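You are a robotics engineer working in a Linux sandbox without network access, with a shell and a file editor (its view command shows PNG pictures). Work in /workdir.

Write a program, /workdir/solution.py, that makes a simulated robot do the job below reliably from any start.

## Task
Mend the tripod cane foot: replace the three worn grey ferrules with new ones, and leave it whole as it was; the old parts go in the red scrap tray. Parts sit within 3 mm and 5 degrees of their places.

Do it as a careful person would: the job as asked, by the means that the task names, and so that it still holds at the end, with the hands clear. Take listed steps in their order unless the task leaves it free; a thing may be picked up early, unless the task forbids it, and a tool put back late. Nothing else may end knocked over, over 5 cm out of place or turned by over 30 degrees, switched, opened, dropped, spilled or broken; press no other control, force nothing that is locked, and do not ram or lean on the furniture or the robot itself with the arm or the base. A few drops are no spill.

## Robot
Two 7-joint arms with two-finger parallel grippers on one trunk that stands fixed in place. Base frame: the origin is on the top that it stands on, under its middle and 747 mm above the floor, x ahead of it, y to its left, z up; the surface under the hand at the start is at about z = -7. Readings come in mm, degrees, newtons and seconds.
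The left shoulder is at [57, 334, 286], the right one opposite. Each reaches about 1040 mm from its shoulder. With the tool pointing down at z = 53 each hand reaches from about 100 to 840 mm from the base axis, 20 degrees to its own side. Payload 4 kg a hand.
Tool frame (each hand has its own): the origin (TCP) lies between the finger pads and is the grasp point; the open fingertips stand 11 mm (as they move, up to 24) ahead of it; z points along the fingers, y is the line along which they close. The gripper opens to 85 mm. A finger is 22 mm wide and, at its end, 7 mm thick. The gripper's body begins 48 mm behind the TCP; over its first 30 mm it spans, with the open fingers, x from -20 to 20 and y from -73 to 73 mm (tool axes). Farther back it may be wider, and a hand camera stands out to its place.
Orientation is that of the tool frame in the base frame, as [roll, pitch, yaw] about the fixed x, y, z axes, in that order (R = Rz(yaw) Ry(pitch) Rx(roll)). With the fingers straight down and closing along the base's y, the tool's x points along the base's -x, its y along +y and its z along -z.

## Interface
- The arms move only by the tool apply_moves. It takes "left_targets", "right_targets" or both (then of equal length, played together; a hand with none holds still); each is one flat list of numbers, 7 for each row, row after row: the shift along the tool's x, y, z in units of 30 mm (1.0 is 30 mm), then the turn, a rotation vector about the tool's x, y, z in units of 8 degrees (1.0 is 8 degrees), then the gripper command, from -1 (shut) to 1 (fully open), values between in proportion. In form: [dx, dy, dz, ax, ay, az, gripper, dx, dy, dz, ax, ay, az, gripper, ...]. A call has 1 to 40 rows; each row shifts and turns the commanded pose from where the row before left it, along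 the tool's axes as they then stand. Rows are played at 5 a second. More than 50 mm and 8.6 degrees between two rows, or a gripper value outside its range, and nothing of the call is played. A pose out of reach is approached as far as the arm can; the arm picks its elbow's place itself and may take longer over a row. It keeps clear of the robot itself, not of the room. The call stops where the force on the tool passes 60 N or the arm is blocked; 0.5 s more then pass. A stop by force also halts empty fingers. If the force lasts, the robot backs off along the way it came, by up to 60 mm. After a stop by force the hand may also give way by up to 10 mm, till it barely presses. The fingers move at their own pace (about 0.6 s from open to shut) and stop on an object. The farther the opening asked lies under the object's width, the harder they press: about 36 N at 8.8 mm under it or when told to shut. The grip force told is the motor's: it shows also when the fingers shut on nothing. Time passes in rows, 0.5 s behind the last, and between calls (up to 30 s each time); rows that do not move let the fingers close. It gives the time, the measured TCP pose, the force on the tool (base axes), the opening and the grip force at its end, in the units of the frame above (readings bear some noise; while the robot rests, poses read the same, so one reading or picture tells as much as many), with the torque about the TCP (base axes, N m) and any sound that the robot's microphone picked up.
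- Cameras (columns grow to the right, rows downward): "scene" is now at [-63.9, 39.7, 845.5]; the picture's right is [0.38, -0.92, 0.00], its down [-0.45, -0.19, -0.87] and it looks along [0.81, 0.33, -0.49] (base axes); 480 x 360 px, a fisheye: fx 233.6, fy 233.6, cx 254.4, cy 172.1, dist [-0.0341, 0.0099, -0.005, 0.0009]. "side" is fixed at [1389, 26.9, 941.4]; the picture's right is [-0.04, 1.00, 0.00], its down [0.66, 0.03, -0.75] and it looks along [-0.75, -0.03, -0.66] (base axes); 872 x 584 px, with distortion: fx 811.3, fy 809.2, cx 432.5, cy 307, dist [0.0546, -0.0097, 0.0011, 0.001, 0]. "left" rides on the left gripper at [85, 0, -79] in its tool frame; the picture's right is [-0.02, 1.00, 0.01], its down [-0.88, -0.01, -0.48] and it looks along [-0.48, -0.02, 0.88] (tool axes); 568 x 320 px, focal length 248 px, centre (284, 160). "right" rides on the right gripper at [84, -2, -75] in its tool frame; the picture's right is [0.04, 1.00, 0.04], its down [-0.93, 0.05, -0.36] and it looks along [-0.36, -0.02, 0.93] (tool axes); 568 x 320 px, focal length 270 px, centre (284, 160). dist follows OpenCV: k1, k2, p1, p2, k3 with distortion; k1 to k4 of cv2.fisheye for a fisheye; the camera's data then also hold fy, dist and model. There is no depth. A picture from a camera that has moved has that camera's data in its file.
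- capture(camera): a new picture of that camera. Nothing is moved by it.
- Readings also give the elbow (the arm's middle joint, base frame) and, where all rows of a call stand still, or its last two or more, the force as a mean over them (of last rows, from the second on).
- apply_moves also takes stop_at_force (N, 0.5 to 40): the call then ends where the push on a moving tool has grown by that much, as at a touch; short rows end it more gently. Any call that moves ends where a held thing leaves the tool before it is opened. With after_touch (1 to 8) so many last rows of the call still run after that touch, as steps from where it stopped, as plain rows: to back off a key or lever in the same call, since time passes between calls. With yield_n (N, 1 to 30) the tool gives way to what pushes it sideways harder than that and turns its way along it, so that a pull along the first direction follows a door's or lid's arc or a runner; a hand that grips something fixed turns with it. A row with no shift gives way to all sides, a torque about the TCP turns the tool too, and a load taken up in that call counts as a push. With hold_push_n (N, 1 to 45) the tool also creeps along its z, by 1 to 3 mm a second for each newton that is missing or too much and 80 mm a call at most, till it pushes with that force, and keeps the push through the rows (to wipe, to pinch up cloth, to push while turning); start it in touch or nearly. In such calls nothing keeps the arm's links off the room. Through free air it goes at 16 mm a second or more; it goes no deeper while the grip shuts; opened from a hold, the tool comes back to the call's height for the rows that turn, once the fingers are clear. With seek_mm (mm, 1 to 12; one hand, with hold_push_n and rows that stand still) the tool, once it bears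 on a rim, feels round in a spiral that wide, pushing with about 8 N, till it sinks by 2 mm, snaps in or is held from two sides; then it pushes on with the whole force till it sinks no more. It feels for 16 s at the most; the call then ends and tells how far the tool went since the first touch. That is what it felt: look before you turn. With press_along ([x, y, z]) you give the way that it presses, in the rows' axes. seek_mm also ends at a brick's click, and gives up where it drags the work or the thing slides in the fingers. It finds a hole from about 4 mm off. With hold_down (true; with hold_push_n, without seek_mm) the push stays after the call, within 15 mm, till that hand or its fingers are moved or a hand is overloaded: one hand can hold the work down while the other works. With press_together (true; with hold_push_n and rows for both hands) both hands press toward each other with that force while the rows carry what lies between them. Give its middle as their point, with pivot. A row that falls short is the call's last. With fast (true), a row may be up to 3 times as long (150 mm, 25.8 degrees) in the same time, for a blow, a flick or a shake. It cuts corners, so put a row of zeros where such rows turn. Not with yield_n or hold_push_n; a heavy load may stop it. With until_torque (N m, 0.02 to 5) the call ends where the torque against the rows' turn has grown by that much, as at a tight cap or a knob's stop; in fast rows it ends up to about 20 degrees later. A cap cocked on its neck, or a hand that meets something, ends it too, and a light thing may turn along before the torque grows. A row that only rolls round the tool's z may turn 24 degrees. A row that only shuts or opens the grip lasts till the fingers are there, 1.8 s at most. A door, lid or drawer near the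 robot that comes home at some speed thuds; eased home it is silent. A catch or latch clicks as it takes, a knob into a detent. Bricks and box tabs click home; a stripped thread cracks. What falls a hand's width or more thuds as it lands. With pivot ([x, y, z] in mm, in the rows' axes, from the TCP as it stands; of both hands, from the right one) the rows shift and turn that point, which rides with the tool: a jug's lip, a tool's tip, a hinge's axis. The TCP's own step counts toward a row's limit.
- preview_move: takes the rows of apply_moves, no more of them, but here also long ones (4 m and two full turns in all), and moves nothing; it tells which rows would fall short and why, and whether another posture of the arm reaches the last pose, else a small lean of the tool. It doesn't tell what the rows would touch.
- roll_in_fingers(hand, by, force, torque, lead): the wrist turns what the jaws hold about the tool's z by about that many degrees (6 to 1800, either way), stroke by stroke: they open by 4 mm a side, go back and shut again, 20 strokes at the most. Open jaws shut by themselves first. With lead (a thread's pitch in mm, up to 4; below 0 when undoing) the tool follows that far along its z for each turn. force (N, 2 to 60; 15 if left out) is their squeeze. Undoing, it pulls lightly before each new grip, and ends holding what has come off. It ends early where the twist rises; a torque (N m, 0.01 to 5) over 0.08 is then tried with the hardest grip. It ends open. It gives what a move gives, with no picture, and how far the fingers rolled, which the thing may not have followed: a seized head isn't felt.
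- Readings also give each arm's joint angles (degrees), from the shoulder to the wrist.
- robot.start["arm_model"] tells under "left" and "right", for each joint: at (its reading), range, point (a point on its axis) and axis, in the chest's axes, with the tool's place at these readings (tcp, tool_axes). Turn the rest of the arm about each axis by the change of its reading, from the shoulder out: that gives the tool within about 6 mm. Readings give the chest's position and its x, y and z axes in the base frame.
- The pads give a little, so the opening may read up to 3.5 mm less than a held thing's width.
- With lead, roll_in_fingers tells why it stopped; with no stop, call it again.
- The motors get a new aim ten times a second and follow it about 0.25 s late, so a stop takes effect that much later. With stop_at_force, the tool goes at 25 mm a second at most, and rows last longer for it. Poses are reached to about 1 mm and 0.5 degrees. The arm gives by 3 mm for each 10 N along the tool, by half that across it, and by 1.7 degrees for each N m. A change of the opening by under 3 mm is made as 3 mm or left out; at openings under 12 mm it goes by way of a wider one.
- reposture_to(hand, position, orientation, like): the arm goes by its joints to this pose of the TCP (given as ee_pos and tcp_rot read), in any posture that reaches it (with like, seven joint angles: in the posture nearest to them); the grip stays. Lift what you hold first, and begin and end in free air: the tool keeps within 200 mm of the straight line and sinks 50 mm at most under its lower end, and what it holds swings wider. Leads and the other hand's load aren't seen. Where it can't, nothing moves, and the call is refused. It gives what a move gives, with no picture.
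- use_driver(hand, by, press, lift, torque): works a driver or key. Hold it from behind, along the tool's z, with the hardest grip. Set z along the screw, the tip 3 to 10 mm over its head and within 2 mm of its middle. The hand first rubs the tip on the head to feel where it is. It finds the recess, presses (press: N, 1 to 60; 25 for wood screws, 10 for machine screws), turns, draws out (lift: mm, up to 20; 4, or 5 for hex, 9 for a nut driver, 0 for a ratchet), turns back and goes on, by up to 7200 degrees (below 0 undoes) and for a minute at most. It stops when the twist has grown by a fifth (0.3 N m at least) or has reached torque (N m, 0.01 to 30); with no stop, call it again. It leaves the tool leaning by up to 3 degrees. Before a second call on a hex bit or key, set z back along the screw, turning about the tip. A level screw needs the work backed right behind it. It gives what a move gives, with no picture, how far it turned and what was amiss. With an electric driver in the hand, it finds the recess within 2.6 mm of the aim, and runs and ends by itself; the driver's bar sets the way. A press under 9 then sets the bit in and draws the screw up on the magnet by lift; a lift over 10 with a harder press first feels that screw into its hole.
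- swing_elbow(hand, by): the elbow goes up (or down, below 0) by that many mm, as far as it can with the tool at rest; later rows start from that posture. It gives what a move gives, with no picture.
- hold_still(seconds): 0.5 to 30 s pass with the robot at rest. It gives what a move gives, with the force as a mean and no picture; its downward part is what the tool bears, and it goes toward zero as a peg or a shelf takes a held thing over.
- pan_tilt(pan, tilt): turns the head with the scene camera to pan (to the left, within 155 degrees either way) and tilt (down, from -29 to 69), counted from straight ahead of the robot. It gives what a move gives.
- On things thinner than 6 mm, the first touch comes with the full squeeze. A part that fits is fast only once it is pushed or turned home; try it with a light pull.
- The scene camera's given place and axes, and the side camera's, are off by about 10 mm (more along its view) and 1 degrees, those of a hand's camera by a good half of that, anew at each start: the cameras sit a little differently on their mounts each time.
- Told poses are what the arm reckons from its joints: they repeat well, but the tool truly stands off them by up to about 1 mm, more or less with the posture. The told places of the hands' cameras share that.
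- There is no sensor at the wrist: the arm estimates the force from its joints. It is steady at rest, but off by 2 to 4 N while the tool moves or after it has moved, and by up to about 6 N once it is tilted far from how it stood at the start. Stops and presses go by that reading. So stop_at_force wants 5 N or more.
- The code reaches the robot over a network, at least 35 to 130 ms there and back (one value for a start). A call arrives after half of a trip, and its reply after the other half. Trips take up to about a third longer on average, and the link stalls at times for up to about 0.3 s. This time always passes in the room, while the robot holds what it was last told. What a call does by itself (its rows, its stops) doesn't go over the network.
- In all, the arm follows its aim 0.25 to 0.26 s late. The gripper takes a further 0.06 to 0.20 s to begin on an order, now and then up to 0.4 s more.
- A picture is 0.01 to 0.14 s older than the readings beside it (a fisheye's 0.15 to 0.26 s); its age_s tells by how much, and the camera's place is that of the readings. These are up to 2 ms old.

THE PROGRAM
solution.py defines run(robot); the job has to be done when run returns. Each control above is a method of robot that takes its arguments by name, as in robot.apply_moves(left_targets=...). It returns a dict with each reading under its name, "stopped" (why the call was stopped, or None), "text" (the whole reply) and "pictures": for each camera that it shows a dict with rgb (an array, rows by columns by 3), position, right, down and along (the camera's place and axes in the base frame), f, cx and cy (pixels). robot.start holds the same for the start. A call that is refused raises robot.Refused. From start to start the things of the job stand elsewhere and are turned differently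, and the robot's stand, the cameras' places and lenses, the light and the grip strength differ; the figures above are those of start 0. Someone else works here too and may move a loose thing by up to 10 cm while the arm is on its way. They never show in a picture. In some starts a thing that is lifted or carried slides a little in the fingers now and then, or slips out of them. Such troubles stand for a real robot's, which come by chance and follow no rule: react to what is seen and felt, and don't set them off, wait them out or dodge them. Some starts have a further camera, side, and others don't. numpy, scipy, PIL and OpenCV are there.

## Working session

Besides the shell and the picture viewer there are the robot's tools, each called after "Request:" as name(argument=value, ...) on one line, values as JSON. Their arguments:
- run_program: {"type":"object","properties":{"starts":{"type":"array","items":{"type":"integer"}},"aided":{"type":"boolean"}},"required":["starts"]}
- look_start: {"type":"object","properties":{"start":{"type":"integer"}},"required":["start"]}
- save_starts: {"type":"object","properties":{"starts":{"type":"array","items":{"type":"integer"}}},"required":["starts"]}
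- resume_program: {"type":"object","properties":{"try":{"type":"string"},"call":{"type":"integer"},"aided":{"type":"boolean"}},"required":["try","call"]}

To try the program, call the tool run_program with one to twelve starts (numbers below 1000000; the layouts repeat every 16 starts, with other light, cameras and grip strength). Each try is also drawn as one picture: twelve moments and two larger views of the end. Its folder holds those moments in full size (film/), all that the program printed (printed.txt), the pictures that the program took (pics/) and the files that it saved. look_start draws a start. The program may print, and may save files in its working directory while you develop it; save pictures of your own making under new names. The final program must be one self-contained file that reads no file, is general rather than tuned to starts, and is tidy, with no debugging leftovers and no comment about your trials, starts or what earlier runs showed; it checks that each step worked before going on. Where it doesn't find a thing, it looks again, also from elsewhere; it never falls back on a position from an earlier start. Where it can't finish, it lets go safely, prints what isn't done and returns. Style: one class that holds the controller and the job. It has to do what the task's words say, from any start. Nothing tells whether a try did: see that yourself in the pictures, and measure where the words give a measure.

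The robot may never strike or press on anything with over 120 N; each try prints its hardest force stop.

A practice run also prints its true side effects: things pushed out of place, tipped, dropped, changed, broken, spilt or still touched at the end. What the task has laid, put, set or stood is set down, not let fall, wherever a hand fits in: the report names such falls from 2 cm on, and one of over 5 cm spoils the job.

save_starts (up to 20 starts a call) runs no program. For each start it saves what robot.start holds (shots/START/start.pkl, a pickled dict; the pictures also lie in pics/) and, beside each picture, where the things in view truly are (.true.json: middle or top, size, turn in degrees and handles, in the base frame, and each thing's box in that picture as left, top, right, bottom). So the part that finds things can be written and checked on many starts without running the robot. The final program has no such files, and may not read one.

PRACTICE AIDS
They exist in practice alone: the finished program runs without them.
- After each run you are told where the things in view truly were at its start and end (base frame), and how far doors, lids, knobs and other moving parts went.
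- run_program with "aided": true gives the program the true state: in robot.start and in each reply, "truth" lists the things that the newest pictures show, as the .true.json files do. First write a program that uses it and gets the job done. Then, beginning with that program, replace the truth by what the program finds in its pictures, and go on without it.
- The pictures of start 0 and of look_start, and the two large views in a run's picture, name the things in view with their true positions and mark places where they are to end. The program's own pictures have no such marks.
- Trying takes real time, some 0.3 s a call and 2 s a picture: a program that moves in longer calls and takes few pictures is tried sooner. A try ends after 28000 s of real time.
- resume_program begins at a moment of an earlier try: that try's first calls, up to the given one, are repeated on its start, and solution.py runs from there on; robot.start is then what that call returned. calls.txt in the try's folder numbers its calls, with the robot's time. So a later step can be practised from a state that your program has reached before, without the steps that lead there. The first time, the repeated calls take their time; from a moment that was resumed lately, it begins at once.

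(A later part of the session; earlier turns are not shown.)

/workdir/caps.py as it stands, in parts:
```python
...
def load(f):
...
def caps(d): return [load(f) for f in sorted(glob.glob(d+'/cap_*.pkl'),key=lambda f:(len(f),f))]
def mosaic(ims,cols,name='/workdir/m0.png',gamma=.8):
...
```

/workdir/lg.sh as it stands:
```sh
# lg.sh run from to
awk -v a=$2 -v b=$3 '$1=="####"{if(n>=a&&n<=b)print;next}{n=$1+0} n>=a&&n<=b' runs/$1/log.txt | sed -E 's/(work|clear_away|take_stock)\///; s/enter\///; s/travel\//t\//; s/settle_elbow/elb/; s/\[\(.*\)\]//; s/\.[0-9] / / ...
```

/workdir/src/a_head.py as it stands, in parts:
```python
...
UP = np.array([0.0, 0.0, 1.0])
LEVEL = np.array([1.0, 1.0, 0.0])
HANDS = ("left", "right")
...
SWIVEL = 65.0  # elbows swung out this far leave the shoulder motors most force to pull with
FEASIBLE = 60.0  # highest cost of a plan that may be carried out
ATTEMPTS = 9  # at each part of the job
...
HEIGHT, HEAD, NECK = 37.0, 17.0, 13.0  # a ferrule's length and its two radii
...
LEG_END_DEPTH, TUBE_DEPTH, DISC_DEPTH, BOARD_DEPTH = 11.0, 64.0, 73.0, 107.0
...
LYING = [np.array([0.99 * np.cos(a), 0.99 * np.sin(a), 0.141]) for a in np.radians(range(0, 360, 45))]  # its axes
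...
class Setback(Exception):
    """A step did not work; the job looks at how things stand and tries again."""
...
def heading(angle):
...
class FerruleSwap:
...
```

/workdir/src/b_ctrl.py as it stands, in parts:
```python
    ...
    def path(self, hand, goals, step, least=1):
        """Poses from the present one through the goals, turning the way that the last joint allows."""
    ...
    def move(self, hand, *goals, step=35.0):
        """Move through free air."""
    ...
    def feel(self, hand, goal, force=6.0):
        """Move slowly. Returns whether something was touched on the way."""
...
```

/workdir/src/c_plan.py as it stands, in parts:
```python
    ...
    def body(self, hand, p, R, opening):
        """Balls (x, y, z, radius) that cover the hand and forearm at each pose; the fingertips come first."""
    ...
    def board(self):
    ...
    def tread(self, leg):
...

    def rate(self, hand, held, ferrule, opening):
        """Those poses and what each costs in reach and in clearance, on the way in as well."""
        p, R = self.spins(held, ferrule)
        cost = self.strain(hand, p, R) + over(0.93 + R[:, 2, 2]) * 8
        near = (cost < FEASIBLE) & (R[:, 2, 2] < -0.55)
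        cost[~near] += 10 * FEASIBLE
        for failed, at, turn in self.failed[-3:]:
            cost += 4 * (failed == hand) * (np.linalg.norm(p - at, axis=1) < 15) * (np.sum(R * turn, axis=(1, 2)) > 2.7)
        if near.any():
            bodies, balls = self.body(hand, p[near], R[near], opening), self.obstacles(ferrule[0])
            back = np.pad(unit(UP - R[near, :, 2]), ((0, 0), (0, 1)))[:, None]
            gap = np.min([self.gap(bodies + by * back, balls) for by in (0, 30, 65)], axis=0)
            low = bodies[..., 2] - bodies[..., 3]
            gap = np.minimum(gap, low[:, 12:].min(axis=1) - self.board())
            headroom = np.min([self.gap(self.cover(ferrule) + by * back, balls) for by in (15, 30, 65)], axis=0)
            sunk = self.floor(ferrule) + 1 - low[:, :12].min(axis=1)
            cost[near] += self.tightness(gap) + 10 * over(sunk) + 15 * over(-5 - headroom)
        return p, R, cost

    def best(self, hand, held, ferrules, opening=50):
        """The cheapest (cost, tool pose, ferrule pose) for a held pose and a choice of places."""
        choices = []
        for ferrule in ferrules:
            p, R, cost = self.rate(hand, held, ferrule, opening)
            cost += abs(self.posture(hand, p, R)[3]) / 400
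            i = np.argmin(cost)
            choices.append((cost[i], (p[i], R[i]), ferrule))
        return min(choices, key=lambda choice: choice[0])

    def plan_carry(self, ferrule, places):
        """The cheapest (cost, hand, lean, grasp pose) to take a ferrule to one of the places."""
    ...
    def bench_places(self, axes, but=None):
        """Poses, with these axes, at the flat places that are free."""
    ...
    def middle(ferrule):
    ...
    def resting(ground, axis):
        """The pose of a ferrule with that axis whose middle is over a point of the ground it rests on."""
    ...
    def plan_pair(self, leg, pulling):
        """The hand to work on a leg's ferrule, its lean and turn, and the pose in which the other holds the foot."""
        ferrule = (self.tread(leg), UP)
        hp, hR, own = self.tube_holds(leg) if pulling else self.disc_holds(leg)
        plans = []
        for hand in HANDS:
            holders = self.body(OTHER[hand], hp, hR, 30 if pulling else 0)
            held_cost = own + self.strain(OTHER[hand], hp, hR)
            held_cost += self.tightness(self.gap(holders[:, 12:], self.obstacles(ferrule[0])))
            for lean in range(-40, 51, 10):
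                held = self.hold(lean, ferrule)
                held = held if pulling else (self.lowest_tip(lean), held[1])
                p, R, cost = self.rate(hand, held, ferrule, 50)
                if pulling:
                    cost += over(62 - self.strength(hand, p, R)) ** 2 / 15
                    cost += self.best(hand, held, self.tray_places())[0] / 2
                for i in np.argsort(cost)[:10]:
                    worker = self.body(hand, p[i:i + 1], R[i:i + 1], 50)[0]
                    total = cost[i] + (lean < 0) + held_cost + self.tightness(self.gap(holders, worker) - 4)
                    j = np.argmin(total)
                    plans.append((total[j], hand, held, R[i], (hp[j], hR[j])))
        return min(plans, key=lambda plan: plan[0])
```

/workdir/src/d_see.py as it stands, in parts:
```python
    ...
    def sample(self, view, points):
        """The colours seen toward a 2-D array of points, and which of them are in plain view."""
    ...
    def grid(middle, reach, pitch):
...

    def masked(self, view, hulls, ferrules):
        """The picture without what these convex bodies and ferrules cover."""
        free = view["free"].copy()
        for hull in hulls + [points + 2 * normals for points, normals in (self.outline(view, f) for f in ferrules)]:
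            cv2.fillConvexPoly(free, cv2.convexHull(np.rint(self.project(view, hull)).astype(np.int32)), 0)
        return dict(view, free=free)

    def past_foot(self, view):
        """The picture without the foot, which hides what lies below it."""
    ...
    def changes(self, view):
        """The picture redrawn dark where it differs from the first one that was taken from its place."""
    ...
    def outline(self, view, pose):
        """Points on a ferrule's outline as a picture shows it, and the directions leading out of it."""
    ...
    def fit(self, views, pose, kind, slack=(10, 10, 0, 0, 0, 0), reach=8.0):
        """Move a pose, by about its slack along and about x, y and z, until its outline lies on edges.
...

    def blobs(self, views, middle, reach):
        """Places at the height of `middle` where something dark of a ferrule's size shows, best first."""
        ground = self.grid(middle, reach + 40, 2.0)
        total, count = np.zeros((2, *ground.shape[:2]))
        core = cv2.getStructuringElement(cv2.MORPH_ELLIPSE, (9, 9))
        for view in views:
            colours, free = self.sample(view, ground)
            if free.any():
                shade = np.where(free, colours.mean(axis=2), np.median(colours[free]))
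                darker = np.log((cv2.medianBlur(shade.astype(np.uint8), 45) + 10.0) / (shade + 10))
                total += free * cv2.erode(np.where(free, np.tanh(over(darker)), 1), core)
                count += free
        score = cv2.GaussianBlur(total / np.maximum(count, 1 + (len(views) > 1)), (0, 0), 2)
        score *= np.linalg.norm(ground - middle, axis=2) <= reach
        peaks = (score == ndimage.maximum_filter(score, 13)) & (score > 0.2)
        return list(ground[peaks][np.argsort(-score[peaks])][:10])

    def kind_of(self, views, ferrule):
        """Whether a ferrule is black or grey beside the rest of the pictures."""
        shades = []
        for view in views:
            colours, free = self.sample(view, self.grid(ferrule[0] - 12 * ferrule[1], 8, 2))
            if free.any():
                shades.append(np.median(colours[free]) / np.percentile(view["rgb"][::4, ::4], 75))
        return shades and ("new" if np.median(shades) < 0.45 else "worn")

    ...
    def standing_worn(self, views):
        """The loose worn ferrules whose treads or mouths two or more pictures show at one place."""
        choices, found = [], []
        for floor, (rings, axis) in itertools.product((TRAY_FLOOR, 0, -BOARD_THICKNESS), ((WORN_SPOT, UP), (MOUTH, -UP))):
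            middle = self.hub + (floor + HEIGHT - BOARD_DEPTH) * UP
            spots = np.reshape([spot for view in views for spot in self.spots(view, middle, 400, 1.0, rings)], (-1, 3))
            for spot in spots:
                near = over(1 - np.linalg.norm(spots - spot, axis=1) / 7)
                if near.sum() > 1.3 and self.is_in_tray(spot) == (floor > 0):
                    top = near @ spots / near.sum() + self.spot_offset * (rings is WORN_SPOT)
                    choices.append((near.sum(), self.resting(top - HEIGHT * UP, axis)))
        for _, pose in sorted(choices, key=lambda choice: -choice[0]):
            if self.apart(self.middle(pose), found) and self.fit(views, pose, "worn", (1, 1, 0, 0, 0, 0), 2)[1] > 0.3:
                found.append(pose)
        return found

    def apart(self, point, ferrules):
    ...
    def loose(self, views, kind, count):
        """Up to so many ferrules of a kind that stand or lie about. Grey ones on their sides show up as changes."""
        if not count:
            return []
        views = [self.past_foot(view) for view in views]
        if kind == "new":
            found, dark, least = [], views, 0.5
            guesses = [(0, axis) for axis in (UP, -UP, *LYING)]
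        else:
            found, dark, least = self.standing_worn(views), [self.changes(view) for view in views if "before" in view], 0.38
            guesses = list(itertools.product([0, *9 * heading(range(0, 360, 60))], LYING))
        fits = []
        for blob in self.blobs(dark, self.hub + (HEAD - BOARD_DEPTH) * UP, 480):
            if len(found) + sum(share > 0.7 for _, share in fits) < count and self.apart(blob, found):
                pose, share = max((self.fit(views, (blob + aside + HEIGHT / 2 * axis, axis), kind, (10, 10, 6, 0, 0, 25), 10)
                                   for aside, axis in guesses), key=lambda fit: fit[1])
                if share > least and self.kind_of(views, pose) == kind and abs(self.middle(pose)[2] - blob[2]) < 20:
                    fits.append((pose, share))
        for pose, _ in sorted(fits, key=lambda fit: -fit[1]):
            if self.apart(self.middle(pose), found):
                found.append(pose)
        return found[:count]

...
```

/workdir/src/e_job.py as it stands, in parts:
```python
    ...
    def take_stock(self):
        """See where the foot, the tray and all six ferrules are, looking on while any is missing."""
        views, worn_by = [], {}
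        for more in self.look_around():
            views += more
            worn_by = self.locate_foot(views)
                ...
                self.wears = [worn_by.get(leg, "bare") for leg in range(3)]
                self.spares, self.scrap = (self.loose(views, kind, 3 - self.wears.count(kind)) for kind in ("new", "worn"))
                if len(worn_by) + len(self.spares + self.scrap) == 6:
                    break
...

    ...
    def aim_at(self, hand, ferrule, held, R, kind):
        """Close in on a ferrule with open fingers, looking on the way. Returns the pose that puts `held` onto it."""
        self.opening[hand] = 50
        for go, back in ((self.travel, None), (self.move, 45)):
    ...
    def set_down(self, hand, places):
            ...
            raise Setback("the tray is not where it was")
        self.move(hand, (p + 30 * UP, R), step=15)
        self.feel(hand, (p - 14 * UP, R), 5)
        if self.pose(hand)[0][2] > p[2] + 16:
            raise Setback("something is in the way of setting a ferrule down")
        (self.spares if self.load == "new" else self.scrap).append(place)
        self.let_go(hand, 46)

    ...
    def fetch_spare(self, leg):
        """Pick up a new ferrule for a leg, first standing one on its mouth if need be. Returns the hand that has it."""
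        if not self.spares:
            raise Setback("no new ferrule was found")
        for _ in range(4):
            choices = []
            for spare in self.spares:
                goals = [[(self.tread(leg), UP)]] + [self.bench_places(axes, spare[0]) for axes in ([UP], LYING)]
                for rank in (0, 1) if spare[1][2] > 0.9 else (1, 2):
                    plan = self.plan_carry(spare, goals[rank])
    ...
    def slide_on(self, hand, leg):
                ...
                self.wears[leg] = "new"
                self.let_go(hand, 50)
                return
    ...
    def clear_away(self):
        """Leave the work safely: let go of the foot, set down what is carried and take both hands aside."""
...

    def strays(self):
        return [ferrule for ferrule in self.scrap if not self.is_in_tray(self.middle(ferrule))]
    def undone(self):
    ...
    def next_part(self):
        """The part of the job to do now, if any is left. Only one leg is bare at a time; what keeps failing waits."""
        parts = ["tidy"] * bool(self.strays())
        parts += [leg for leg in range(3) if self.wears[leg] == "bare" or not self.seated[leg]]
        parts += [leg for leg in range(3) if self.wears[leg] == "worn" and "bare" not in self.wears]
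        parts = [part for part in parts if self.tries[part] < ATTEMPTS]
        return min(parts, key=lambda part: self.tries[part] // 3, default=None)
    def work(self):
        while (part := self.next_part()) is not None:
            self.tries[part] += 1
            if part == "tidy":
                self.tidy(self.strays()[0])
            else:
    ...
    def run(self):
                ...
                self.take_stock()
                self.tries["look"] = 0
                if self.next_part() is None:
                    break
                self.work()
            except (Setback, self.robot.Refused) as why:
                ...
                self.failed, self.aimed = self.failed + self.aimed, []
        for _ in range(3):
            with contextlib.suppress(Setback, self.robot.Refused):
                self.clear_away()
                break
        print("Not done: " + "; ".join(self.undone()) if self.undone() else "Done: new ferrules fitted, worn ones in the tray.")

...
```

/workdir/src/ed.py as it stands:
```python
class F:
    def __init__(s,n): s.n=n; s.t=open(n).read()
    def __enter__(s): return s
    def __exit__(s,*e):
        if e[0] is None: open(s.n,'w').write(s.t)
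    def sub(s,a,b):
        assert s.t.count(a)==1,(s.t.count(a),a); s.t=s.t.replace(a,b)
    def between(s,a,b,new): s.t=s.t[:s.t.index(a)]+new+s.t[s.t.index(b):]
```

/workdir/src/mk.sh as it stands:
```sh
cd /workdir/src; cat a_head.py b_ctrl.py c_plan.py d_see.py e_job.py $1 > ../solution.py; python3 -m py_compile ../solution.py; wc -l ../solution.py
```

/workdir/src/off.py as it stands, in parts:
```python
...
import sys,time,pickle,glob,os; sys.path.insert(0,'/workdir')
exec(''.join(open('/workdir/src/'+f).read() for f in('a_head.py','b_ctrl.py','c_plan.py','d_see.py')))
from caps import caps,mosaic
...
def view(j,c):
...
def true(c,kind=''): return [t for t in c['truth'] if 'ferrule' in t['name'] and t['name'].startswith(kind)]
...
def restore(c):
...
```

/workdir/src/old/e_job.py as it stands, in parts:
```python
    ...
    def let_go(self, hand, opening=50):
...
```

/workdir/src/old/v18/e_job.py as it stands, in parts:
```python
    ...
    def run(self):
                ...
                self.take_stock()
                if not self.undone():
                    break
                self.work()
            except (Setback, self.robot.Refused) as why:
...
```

```bash
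cd /workdir; sed -i 's/(work|clear_away|take_stock)\\\/\/\/;/(work|clear_away|take_stock)\\\/\/\/; s\/mend\\\/\/\/; s\/fetch_spare\/fs\/; s\/ q .* de -?[0-9]+\/\/;/' lg.sh; sh lg.sh 022_start3202 80 88 130 | grep -v "park\|see"; echo; sh lg.sh 022_start3204 446 497 120 | grep -v "park\|see\|look/\|elb" | head -24; echo; sh lg.sh 022_start3208 328 483 120 | grep "shove\|feel\|grip\|###"; python3 - <<'EOF'
import sys; sys.path.insert(0,'/workdir')
from caps import caps
for d,k,a,b in (('022_start3208','new',0,700),('022_start3204','worn',300,460)):
    last=None
    for c in caps('/workdir/runs/'+d):
        s={(*[int(x) for x in t['centre']],t['tilt']) for t in c['truth'] if t['name'].startswith(k) and (t['tilt']>5 or t['centre'][2]<0)}
        if a<c['n']<b and s and (last is None or not all(any(sum(abs(p-q) for p,q in zip(x,y))<6 for y in last) for x in s)): print(c['n'],s,end='; '); last=s
    print()
EOF
```

```text
80 t144 fs/pick_up/reach_round/move r p 521 200 71 r 180 -20 75 F -1 -1 1 w 49 0  
81 t148 fs/pick_up/reach_round/feel r p 520 205 41 r 180 -20 75 F 0 -1 3 w 49 0  
82 t148 fs/pick_up/reach_round/move r p 521 206 39 r -180 -20 75 F -0 -0 2 w 49 0  
83 t150 fs/pick_up/grip r p 521 206 40 r -180 -20 75 F -0 -1 3 w 31 14  
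84 t152 fs/pick_up/move r p 519 195 99 r -180 -20 75 F -1 -1 -1 w 32 22  
86 t152 slide_on/t/move r p 518 189 137 r -180 -20 75 F -1 -1 2 w 30 0 row 2 (right hand): the held thing left the tool 
#### Setback: row 2 (right hand): the held thing left the tool; the commanded pose is now the measured one
87 t154 move r p 518 190 177 r -180 -20 75 F -1 -2 1 w 30 0  

446 t748 pull_off/let_go/move r p 482 13 97 r 180 -42 70 F 0 2 0 w 34 0  
448 t755 discard/set_down/t/move l p 401 -158 91 r 180 -30 -30 F 0 -2 1 w 33 52  
450 t756 discard/set_down/move l p 411 -164 71 r 180 -30 -30 F -2 1 3 w 33 51  
451 t757 discard/set_down/feel l p 412 -164 71 r 180 -30 -30 F -1 -1 2 w 33 52 row 3 (left hand): touch 
#### Setback: something is in the way of setting a ferrule down
452 t759 move l p 412 -163 109 r -180 -30 -30 F -2 -2 -0 w 33 52  
455 t764 discard/set_down/t/move l p 393 -167 181 r -178 -24 -25 F 0 -0 -0 w 33 52  
456 t766 discard/set_down/t/move l p 397 -196 91 r -180 -30 -0 F -1 -0 1 w 33 51  
458 t767 discard/set_down/move l p 411 -195 68 r -180 -30 -0 F -0 -1 1 w 33 52  
459 t769 discard/set_down/feel l p 411 -195 61 r -180 -30 -0 F -2 1 1 w 33 51 row 5 (left hand): touch 
#### Setback: something is in the way of setting a ferrule down
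460 t770 move l p 411 -195 102 r -180 -30 0 F -0 -0 0 w 33 52  
464 t778 discard/set_down/t/move l p 400 -159 91 r -180 -30 -30 F 0 -1 2 w 33 52  
466 t779 discard/set_down/move l p 412 -167 71 r 180 -30 -30 F -1 2 4 w 33 52  
467 t780 discard/set_down/feel l p 412 -167 70 r 180 -30 -30 F -2 2 4 w 33 51 row 3 (left hand): touch 
#### Setback: something is in the way of setting a ferrule down
468 t781 move l p 412 -167 109 r 180 -30 -30 F 0 -1 -1 w 33 52  
471 t786 discard/set_down/t/move l p 394 -169 181 r -178 -24 -25 F 1 -0 0 w 33 51  
473 t790 discard/set_down/t/move l p 398 -197 91 r -180 -30 -0 F -1 0 0 w 33 52  
475 t791 discard/set_down/move l p 411 -196 68 r 180 -30 0 F -0 -2 1 w 33 52  
476 t792 discard/set_down/feel l p 410 -196 66 r 180 -30 0 F -1 -2 1 w 33 52 row 4 (left hand): touch 
#### Setback: something is in the way of setting a ferrule down
477 t794 move l p 411 -195 107 r -180 -30 0 F 0 -0 0 w 33 52  
481 t801 discard/set_down/t/move l p 400 -159 91 r 180 -30 -30 F -1 0 0 w 33 52  

328 t705 fs/pick_up/shove/park/t/move r p 512 -311 233 r -178 -10 69 F -0 2 1 w 46 0  
329 t706 fs/pick_up/shove/park/t/elb r p 512 -311 233 r -178 -10 70 F -0 2 0 w 46 0  
330 t709 fs/pick_up/shove/park/t/move r p 470 -369 270 r -180 -20 20 F -1 2 -1 w 46 0  
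331 t714 fs/pick_up/shove/t/move l p 417 57 76 r 180 -30 -60 F -1 0 0 w 0 35  
332 t714 fs/pick_up/shove/reach_round/move l p 419 55 66 r 180 -30 -60 F -0 1 -0 w 0 35  
333 t719 fs/pick_up/shove/reach_round/feel l p 423 45 34 r -180 -30 -60 F 0 2 0 w 0 35  
334 t720 fs/pick_up/shove/reach_round/move l p 423 46 34 r 180 -30 -60 F 0 1 -0 w 0 34  
335 t725 fs/pick_up/shove/feel l p 454 103 32 r 180 -30 -60 F -0 -2 0 w 0 34  
336 t726 fs/pick_up/shove/move l p 450 95 32 r 180 -30 -60 F 1 0 -1 w 0 34  
#### Setback: no hand can get at a new ferrule where it lay
429 t1054 fs/pick_up/reach_round/feel l p 488 100 32 r 164 -18 -60 F 1 1 2 w 50 0  
431 t1056 fs/pick_up/grip l p 487 99 34 r 164 -18 -61 F 1 2 2 w 30 3  
436 t1065 fs/set_down/feel l p 423 134 33 r 180 -17 -89 F -0 0 0 w 30 2 row 15 (left hand): touch 
437 t1066 fs/set_down/let_go/grip l p 423 133 33 r 180 -17 -89 F -0 1 0 w 46 0  
444 t1076 fs/pick_up/reach_round/feel l p 423 134 32 r -180 -8 -89 F 1 0 1 w 50 0  
446 t1078 fs/pick_up/grip l p 423 133 33 r -180 -8 -89 F 1 0 1 w 31 2  
451 t1087 fs/set_down/feel l p 421 132 26 r -180 -8 -90 F -0 1 2 w 30 2 row 18 (left hand): the held thing left the tool
452 t1088 fs/set_down/let_go/grip l p 422 132 26 r -180 -8 -90 F 0 1 1 w 45 0  
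459 t1098 fs/pick_up/reach_round/feel l p 422 134 33 r -180 -8 -90 F 1 0 -1 w 49 0  
461 t1100 fs/pick_up/grip l p 421 133 33 r 180 -8 -90 F 1 0 -1 w 30 3  
466 t1109 fs/set_down/feel l p 423 131 26 r -180 -8 -90 F 2 0 5 w 30 3 row 16 (left hand): the held thing left the tool 
467 t1110 fs/set_down/let_go/grip l p 423 131 26 r -180 -8 -90 F 2 1 2 w 46 0  
474 t1119 fs/pick_up/reach_round/feel l p 422 133 32 r -180 -8 -90 F -0 2 1 w 50 0  
476 t1121 fs/pick_up/grip l p 422 133 33 r 180 -8 -90 F -1 1 0 w 30 2  
481 t1130 fs/set_down/feel l p 423 130 30 r -180 -7 -90 F 1 2 1 w 30 2 row 16 (left hand): touch 
482 t1131 fs/set_down/let_go/grip l p 423 131 30 r -179 -8 -90 F 1 2 1 w 46 0  
#### Setback: a new ferrule could not be stood on its mouth
117 {(443, 61, 17, 80)}; 147 {(443, 61, 17, 80), (1064, 418, -730, 180)}; 339 {(481, 104, 17, 82), (1064, 418, -730, 180)}; 433 {(483, 116, 76, 82), (1064, 418, -730, 180)}; 440 {(1064, 418, -730, 180), (422, 142, 17, 82)}; 448 {(422, 146, 77, 82), (1064, 418, -730, 180)}; 455 {(1064, 418, -730, 180), (422, 142, 17, 82)}; 463 {(422, 147, 77, 82), (1064, 418, -730, 180)}; 470 {(1064, 418, -730, 180), (422, 142, 17, 82)}; 478 {(422, 145, 77, 82), (1064, 418, -730, 180)}; 487 {(1064, 418, -730, 180), (422, 142, 17, 82)}; 579 {(1064, 418, -730, 180), (431, 135, 77, 82)}; 586 {(1064, 418, -730, 180), (516, 218, 17, 82)}; 595 {(512, 202, 74, 82), (1064, 418, -730, 180)}; 
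301 {(418, -172, 20, 82)}; 
```

```bash
cd /workdir/src; cat > t9.py <<'EOF'
from off import *
last=None
for c in caps('/workdir/runs/022_start3204'):
    t=[t['centre'] for t in c['truth'] if t['name']=='red scrap tray']
    s=str((t,[(FerruleSwap.middle(f).round().tolist(),round(float(f[1][2]),1)) for f in c['state']['scrap']]))
    if t and s!=last: print(c['n'],c['where'][-32:],s,[t['centre'] for t in true(c,'worn') if t['centre'][2]<40]); last=s
for d in ('3208','3204','3205'):
    j=restore(caps('/workdir/runs/022_start'+d)[11]); j.spares=[]
    for st in j.stands[::5]:
        print(d,st.round(),[int(j.plan_carry(j.resting(st,a),j.bench_places([UP]))[0]) for a in LYING])
EOF
python3 t9.py | sed 's/\.0//g' | cut -c1-230
```

```text
6 tock/look_around/survey/look/see ([[487, -188, 15]], []) []
77 etch_spare/look_at_foot/look/see ([[487, -188, 15]], [([486, -171, 24], 1)]) [[486, -172, 23]]
116 work/tidy/pick_up/aim_at/see ([[487, -188, 15]], [([448, -112, 20], -1)]) [[485, -172, 23]]
131 stock/look_around/look_again/see ([[463, -185, 15]], []) [[424, -176, 20]]
147 work/tidy/pick_up/aim_at/see ([[463, -185, 15]], [([432, -101, 20], -1)]) [[424, -176, 20]]
156 work/tidy/discard/set_down/see ([[463, -185, 15]], []) [[424, -176, 20]]
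165 etch_spare/look_at_foot/look/see ([[462, -184, 15]], [([463, -196, 24], -1)]) [[418, -172, 20]]
299 d/fetch_spare/pick_up/aim_at/see ([[462, -184, 15]], [([463, -196, 24], -1), ([510, -196, 24], 1)]) [[509, -196, 23], [418, -172, 20]]
325 d/fetch_spare/pick_up/aim_at/see ([[462, -184, 15]], [([510, -196, 24], 1), ([463, -196, 24], -1)]) [[509, -196, 23], [418, -172, 20]]
449 work/mend/discard/set_down/see ([[462, -183, 15]], [([510, -196, 24], 1), ([463, -196, 24], -1)]) [[509, -195, 23], [419, -171, 20]]
454 clear_away/look_at_tray/look/see ([[462, -184, 15]], [([510, -196, 24], 1), ([463, -196, 24], -1)]) [[509, -195, 23], [421, -172, 20]]
457 clear_away/discard/set_down/see ([[462, -184, 15]], [([510, -196, 24], 1), ([463, -196, 24], -1), ([510, -194, 24], 1)]) [[509, -195, 23], [421, -172, 20]]
465 clear_away/discard/set_down/see ([[462, -184, 15]], [([510, -196, 24], 1), ([463, -196, 24], -1), ([510, -194, 24], 1), ([510, -194, 24], 1)]) [[509, -195, 23], [421, -172, 20]]
474 clear_away/discard/set_down/see ([[462, -184, 15]], [([510, -196, 24], 1), ([463, -196, 24], -1), ([510, -194, 24], 1), ([510, -194, 24], 1), ([511, -194, 24], 1)]) [[509, -195, 23], [424, -176, 20]]
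482 clear_away/discard/set_down/see ([[462, -184, 15]], [([510, -196, 24], 1), ([463, -196, 24], -1), ([510, -194, 24], 1), ([510, -194, 24], 1), ([511, -194, 24], 1), ([510, -194, 24], 1)]) [[509, -195, 23], [425, -173, 20]]
487 clear_away/look_at_tray/look/see ([[463, -184, 15]], [([510, -196, 24], 1), ([463, -196, 24], -1), ([510, -194, 24], 1), ([510, -194, 24], 1), ([511, -194, 24], 1), ([510, -194, 24], 1)]) [[509, -195, 23], [425, -175, 20]]
489 clear_away/discard/set_down/see ([[463, -184, 15]], [([510, -196, 24], 1), ([463, -196, 24], -1), ([510, -194, 24], 1), ([510, -194, 24], 1), ([511, -194, 24], 1), ([510, -194, 24], 1), ([511, -194, 24], 1)]) [[509, -195, 23],
496 clear_away/discard/set_down/see ([[463, -184, 15]], [([510, -196, 24], 1), ([463, -196, 24], -1), ([510, -194, 24], 1), ([510, -194, 24], 1), ([511, -194, 24], 1), ([510, -194, 24], 1), ([511, -194, 24], 1), ([511, -195, 24], 
3208 [612. 136.   1.] [606, 13, 3, 5, 200, 311, 165, 31]
3208 [424. 221.   1.] [3, 3, 3, 16, 3, 3, 4, 5]
3204 [538. 118.   1.] [21, 3, 4, 4, 169, 309, 222, 19]
3204 [335. 156.   1.] [3, 3, 14, 9, 3, 3, 4, 4]
3205 [560. 138.   2.] [32, 3, 3, 3, 25, 216, 213, 110]
3205 [355. 110.   2.] [4, 3, 14, 7, 3, 3, 4, 3]
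```

```bash
cd /workdir; sh lg.sh 022_start3204 115 125 130 | grep -v see; cd src; cat > t9.py <<'EOF'
from off import *
from caps import load
ims=[]
for n in (116,118):
    c=load(f'/workdir/runs/022_start3204/cap_{n}.pkl'); ims.append(c['pic']['rgb'][:,60:500]); print([(t['centre'],t['tilt']) for t in true(c)], c['state']['tray'])
mosaic(ims,2)
EOF
ls ../runs/022_start3204 | grep "cap_1[12]" | tr '\n' ' '; python3 t9.py
```

```text
115 t206 tidy/pick_up/aim_at/t/move l p 405 -112 174 r 180 30 -180 F -1 -0 -0 w 50 0  
117 t208 tidy/pick_up/aim_at/move l p 426 -112 84 r 180 30 180 F 0 -1 -0 w 50 0  
119 t209 tidy/pick_up/reach_round/move l p 430 -111 73 r -179 30 -180 F -1 0 1 w 50 0  
120 t212 tidy/pick_up/reach_round/feel l p 438 -115 42 r -180 30 180 F -1 -1 4 w 50 0  
121 t213 tidy/pick_up/reach_round/move l p 439 -113 42 r 180 30 -180 F -1 -2 6 w 50 0  
122 t219 tidy/pick_up/grip l p 439 -111 42 r -180 30 -180 F -1 -1 5 w 31 52  
124 t223 tidy/pick_up/move l p 423 -111 97 r 180 30 180 F 0 -0 -1 w 0 42 TEST DROP of a worn 
#### Setback: TEST DROP of a worn
125 t224 move l p 423 -110 138 r 180 30 180 F -1 -1 -2 w 0 42  
cap_116.pkl cap_118.pkl [([448.0, -112.0, 19.0], 180), ([501.0, 149.0, 19.0], 0), ([385.0, 163.0, 19.0], 0), ([533.0, -90.0, 89.0], 0), ([499.0, 71.0, 89.0], 0), ([485.0, -172.0, 23.0], 0)] (array([ 486.87, -184.71,    5.02]), 4.899092674255371)
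[([448.0, -112.0, 19.0], 180), ([501.0, 149.0, 19.0], 0), ([385.0, 163.0, 19.0], 0), ([533.0, -90.0, 89.0], 0), ([499.0, 71.0, 89.0], 0), ([485.0, -172.0, 23.0], 0)] (array([ 486.87, -184.71,    5.02]), 4.899092674255371)
```

View /workdir/m0.png

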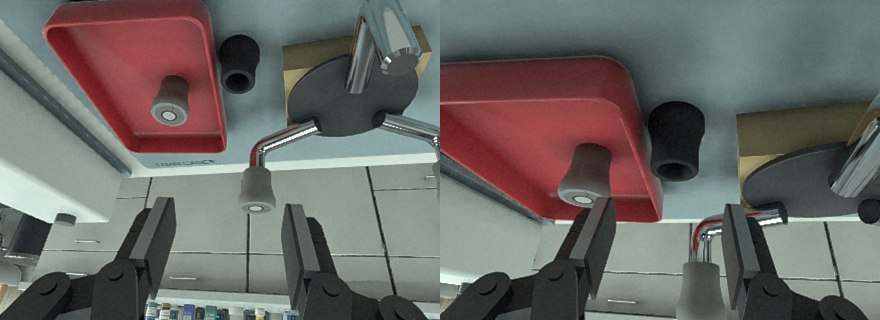

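```bash
cd /workdir/src; python3 - <<'EOF'
from ed import F
with F('c_plan.py') as f:
    f.sub('''            gap = np.min([self.gap(bodies + by * back, balls) for by in (0, 30, 65)], axis=0)
            low''','''            sweep = [bodies + by * back for by in (0, 30, 65)] + [self.body(hand, p[near], R[near], 2 * NECK + 5)]
            gap = np.min([self.gap(stage, balls) for stage in sweep], axis=0)
            low''')
    f.sub("def rate(self, hand, held, ferrule, opening):","def rate(self, hand, held, ferrule):")
    f.sub("self.body(hand, p[near], R[near], opening)","self.body(hand, p[near], R[near], OPEN)")
    f.sub("ferrules, opening=50):","ferrules):")
    f.sub("self.rate(hand, held, ferrule, opening)","self.rate(hand, held, ferrule)")
    f.sub("self.rate(hand, held, ferrule, 50)","self.rate(hand, held, ferrule)")
    f.sub("R[i:i + 1], 50)","R[i:i + 1], OPEN)")
with F('a_head.py') as f:
    f.sub("FEASIBLE = 60.0","OPEN = 50.0  # of the fingers, to go round a ferrule\nFEASIBLE = 60.0")
with F('d_see.py') as f:
    f.sub('''            colours, free = self.sample(view, self.grid(ferrule[0] - 12 * ferrule[1], 8, 2))
''','''            points, normals = self.outline(view, ferrule)
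            colours, free = self.sample(view, np.array([points - inset * normals for inset in (3, 6)]))
''')
    f.sub('''            if self.apart(self.middle(pose), found) and self.fit(views, pose, "worn", (1, 1, 0, 0, 0, 0), 2)[1] > 0.3:
                found.append(pose)
''','''            if self.apart(self.middle(pose), found) and self.kind_of(views, pose) == "worn":
                if self.fit(views, pose, "worn", (1, 1, 0, 0, 0, 0), 2)[1] > 0.3:
                    found.append(pose)
''')
    f.between('''        if kind == "new":
            found, dark''',"        for pose, _ in sorted(fits",'''        if kind == "new":
            found, dark, least = [], views, 0.5
            guesses = [(0, axis) for axis in (UP, -UP, *LYING)]
        else:
            found, views = self.standing_worn(views), [view for view in views if "before" in view]
            dark, least = [self.changes(view) for view in views], 0.38
            guesses = list(itertools.product([0, *9 * heading(range(0, 360, 60))], LYING))
        fits = []
        for blob in self.blobs(dark, self.hub + (HEAD - BOARD_DEPTH) * UP, 480):
            if len(found) + sum(share > 0.7 for _, share in fits) < count and self.apart(blob, found):
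                pose, share = self.best_fit(views, [(blob + aside + HEIGHT / 2 * axis, axis) for aside, axis in guesses], kind)
                if share > least and self.kind_of(views, pose) == kind and abs(self.middle(pose)[2] - blob[2]) < 20:
                    fits.append((pose, share))
''')
    f.sub('''    def blobs(self''','''    def best_fit(self, views, guesses, kind):
        """The best fit from many guesses, stopping early where it is plainly right or hopeless."""
        best = None, -1.0
        for tried, guess in enumerate(guesses):
            best = max(best, self.fit(views, guess, kind, (10, 10, 6, 0, 0, 25), 10), key=lambda fit: fit[1])
            if best[1] > 0.85 or (tried > 1 and best[1] < 0.15):
                break
        return best

    def blobs(self''')
with F('e_job.py') as f:
    f.sub("self.opening[hand] = 50","self.opening[hand] = OPEN")
    f.sub("self.let_go(hand, 50)","self.let_go(hand, OPEN)")
    f.sub('''        views, worn_by = [], {}
''','''        views, worn_by, self.spares, self.scrap = [], {}, [], []
''')
    f.sub('''                self.spares, self.scrap = (self.loose(views, kind, 3 - self.wears.count(kind)) for kind in ("new", "worn"))
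''','''                for kind, lot in (("new", self.spares), ("worn", self.scrap)):
                    if len(lot) + self.wears.count(kind) != 3:
                        lot[:] = self.loose(views, kind, 3 - self.wears.count(kind))
''')
    f.sub('''        self.move(hand, (p + 30 * UP, R), step=15)
        self.feel(hand, (p - 14 * UP, R), 5)
        if self.pose(hand)[0][2] > p[2] + 16:
            raise Setback("something is in the way of setting a ferrule down")
        (self.spares if self.load == "new" else self.scrap).append(place)
''','''        self.move(hand, (p + 40 * UP, R), step=15)
        self.feel(hand, (p - 14 * UP, R), 5)
        (self.spares if self.load == "new" else self.scrap).append(place)
        if self.pose(hand)[0][2] > p[2] + 12:
            raise Setback("the place for setting a ferrule down is taken")
''')
    f.sub('''                goals = [[(self.tread(leg), UP)]] + [self.bench_places(axes, spare[0]) for axes in ([UP], LYING)]
''','''                goals = [[(self.tread(leg), UP)]] + [self.bench_places([axis], spare[0]) for axis in (UP, handy)]
''')
    f.sub('''        if not self.spares:
            raise Setback("no new ferrule was found")
''','''        handy = max(LYING, key=lambda axis: axis @ (self.hub - self.tray[0]))  # lying so, it is easily tipped up
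''')
    f.sub('''        parts += [leg for leg in range(3) if self.wears[leg] == "bare" or not self.seated[leg]]
        parts += [leg for leg in range(3) if self.wears[leg] == "worn" and "bare" not in self.wears]
''','''        parts += [leg for leg in range(3) if self.wears[leg] == "new" and not self.seated[leg]]
        if self.spares:
            parts += [leg for leg in range(3) if self.wears[leg] == ("bare" if "bare" in self.wears else "worn")]
''')
    f.sub('''            self.tries[part] += 1
''','''            self.tries[part] += 1
            self.tries["look"] = 0
''')
    f.sub('''                self.tries["look"] = 0
                if self.next_part() is None:
                    break
''','''                if not self.undone():
                    break
''')
    f.sub('''        for _ in range(3):
            with contextlib.suppress(Setback, self.robot.Refused):
                self.clear_away()
                break
''','''        self.finish()
''')
    f.sub('''    def strays(self):''','''    def finish(self):
        """Clear away; if that keeps failing, lower what is still carried where it is until it rests."""
        for last_resort in (False, False, True, True):
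            with contextlib.suppress(Setback, self.robot.Refused):
                for hand in HANDS:
                    if last_resort and self.held[hand] is not None:
                        p, R = self.pose(hand)
                        self.feel(hand, (p * LEVEL + self.board() * UP, R), 5)
                        self.let_go(hand, OPEN)
                self.clear_away()
                return

    def strays(self):''')
EOF
cat > t12.py <<'EOF'
from off import *
# shade statistic of kind_of on true upright / inverted ferrules
def shade(j,v,P):
    pts,n=j.outline(v,P); c,fr=j.sample(v,np.array([pts-i*n for i in (3,6)]))
    return np.median(c[fr])/np.percentile(v['rgb'][::4,::4],75) if fr.mean()>.7 else None
S={}
for d in sorted(glob.glob('/workdir/runs/018*')+glob.glob('/workdir/runs/020*'))[int(sys.argv[1])::2]:
    for c in caps(d)[9:75:2]:
        j=restore(c); v=view(j,c)
        for t in true(c):
            if t['tilt'] in(0,180) and t['centre'][2]>0:
                a=UP*(1 if t['tilt']==0 else -1); P=(t['centre']+18.5*a,a); w=v if t['centre'][2]>60 else j.past_foot(v); s=shade(j,w,P)
                if s: S.setdefault((t['name'][0],t['tilt'],t['centre'][2]>60),[]).append(s)
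for k,s in sorted(S.items()): print(k,len(s),np.percentile(s,[0,1,5,50,95,99,100]))
EOF
(python3 t12.py 0 > /tmp/a0 &  python3 t12.py 1 > /tmp/a2; wait); cat /tmp/a0 /tmp/a2; python3 t4.py | tr -s ' ' | awk '{m=0; for(i=1;i<=NF;i++) if($i~/pull|tray|pick|press/ && $(i+1)>m) m=$(i+1); printf "%s:%d ", $1, m}'
```

```text
('n', 0, False) 286 [0.1  0.13 0.16 0.26 0.34 0.36 0.64]
('n', 0, True) 210 [0.09 0.11 0.14 0.24 0.33 0.61 0.76]
('w', 0, False) 134 [0.21 0.32 0.36 0.63 0.85 0.94 0.98]
('w', 0, True) 204 [0.25 0.38 0.48 0.72 0.81 0.83 0.93]
('w', 180, False) 16 [0.32 0.32 0.33 0.35 0.41 0.42 0.42]
('n', 0, False) 271 [0.09 0.13 0.15 0.25 0.33 0.34 0.66]
('n', 0, True) 160 [0.12 0.13 0.15 0.24 0.33 0.56 0.65]
('w', 0, False) 107 [0.27 0.29 0.35 0.66 0.85 0.92 0.99]
('w', 0, True) 245 [0.1  0.29 0.51 0.7  0.81 0.85 0.86]Traceback (most recent call last):
  File "/workdir/src/t4.py", line 3, in <module>
    j=mk(s); o=f'{s:2d}'
  File "/workdir/src/t_plan.py", line 10, in mk
    j=FerruleSwap(R_); W=np.array([t['centre'] for t in g('worn grey ferrule')]); j.hub=W.mean(0)+18.7*UP; j.yaw=azimuth(W[np.argmin(W[:,0])]-j.hub)
  File "<string>", line 117, in __init__
AttributeError: type object 'R_' has no attribute 'capture'
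```

```bash
cd /workdir/src; python3 - <<'EOF'
from ed import F
with F('t12.py') as f:
    f.sub("np.array([pts-i*n for i in (3,6)])","np.linspace(j.middle(P),pts,9)[1:-2]")
    f.sub("np.median(c[fr])","np.percentile(c[fr],85)")
with F('d_see.py') as f:
    f.sub('''            points, normals = self.outline(view, ferrule)
            colours, free = self.sample(view, np.array([points - inset * normals for inset in (3, 6)]))
            if free.any():
                shades.append(np.median(colours[free]) /''','''            colours, free = self.sample(view, np.linspace(self.middle(ferrule), self.outline(view, ferrule)[0], 9)[1:-2])
            if free.mean() > 0.1:
                shades.append(np.percentile(colours[free], 85) /''')
EOF
sed -i 's/FerruleSwap(R_)/FerruleSwap(Fake())/; 1s/^/from off import Fake\n/' t_plan.py
cat >> t12.py <<'EOF'
H=[]
for d in sorted(glob.glob('/workdir/runs/018*')+glob.glob('/workdir/runs/022*'))[int(sys.argv[1])::2]:
    for c in caps(d):
        if c['where'].endswith('in_hand/see'):
            j=restore(c); v=view(j,c); t=min(true(c,'new'),key=lambda t:np.linalg.norm(t['centre']-c['p']),default=None)
            if t and np.linalg.norm(t['centre']-c['p'])<30 and t['tilt']<8:
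                P=j.fit([v],(t['centre']+18.5*UP,UP),'new',(1.5,1.5,1.5,3,3,3),6)[0]; cc,fr=j.sample(v,np.linspace(j.middle(P),j.outline(v,P)[0],9)[1:-2]); H.append((fr.mean(),np.percentile(cc[fr],85)/np.percentile(v['rgb'][::4,::4],75)))
print(np.percentile(H,[0,5,50,95,100],axis=0).T)
EOF
(python3 t12.py 0 > /tmp/a0 &  python3 t12.py 1 > /tmp/a2; wait); cat /tmp/a0 /tmp/a2; python3 t4.py | tr -s ' ' | awk '{m=0; for(i=1;i<=NF;i++) if($i~/pull|tray|pick|press/ && $(i+1)>m) m=$(i+1); printf "%s:%d ", $1, m}'
```

```text
('n', 0, False) 301 [0.15 0.18 0.2  0.29 0.37 0.39 0.67]
('n', 0, True) 223 [0.11 0.14 0.21 0.27 0.38 0.74 0.86]
('w', 0, False) 149 [0.23 0.55 0.7  0.83 1.17 1.37 1.43]
('w', 0, True) 218 [0.43 0.5  0.68 0.94 1.23 1.29 1.44]
('w', 180, False) 16 [0.51 0.51 0.52 0.69 0.73 0.74 0.74]
[[0.95 0.96 0.98 0.99 1.  ]
 [0.11 0.15 0.21 0.29 0.31]]
('n', 0, False) 284 [0.15 0.17 0.2  0.28 0.35 0.37 0.75]
('n', 0, True) 180 [0.14 0.17 0.2  0.28 0.43 0.64 0.82]
('w', 0, False) 125 [0.36 0.38 0.58 0.79 1.06 1.24 1.4 ]
('w', 0, True) 255 [0.1  0.45 0.68 0.91 1.19 1.29 1.37]
[[0.86 0.89 0.98 0.99 1.  ]
 [0.14 0.15 0.2  0.26 0.3 ]]
0:17 1:6 2:5 3:10 4:6 5:17 6:14 7:7 8:6 9:15 10:8 11:10 12:24 13:6 14:15 15:6 
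```

```bash
cd /workdir; sh src/mk.sh z_dev.py
```

```text
1319 ../solution.py
```

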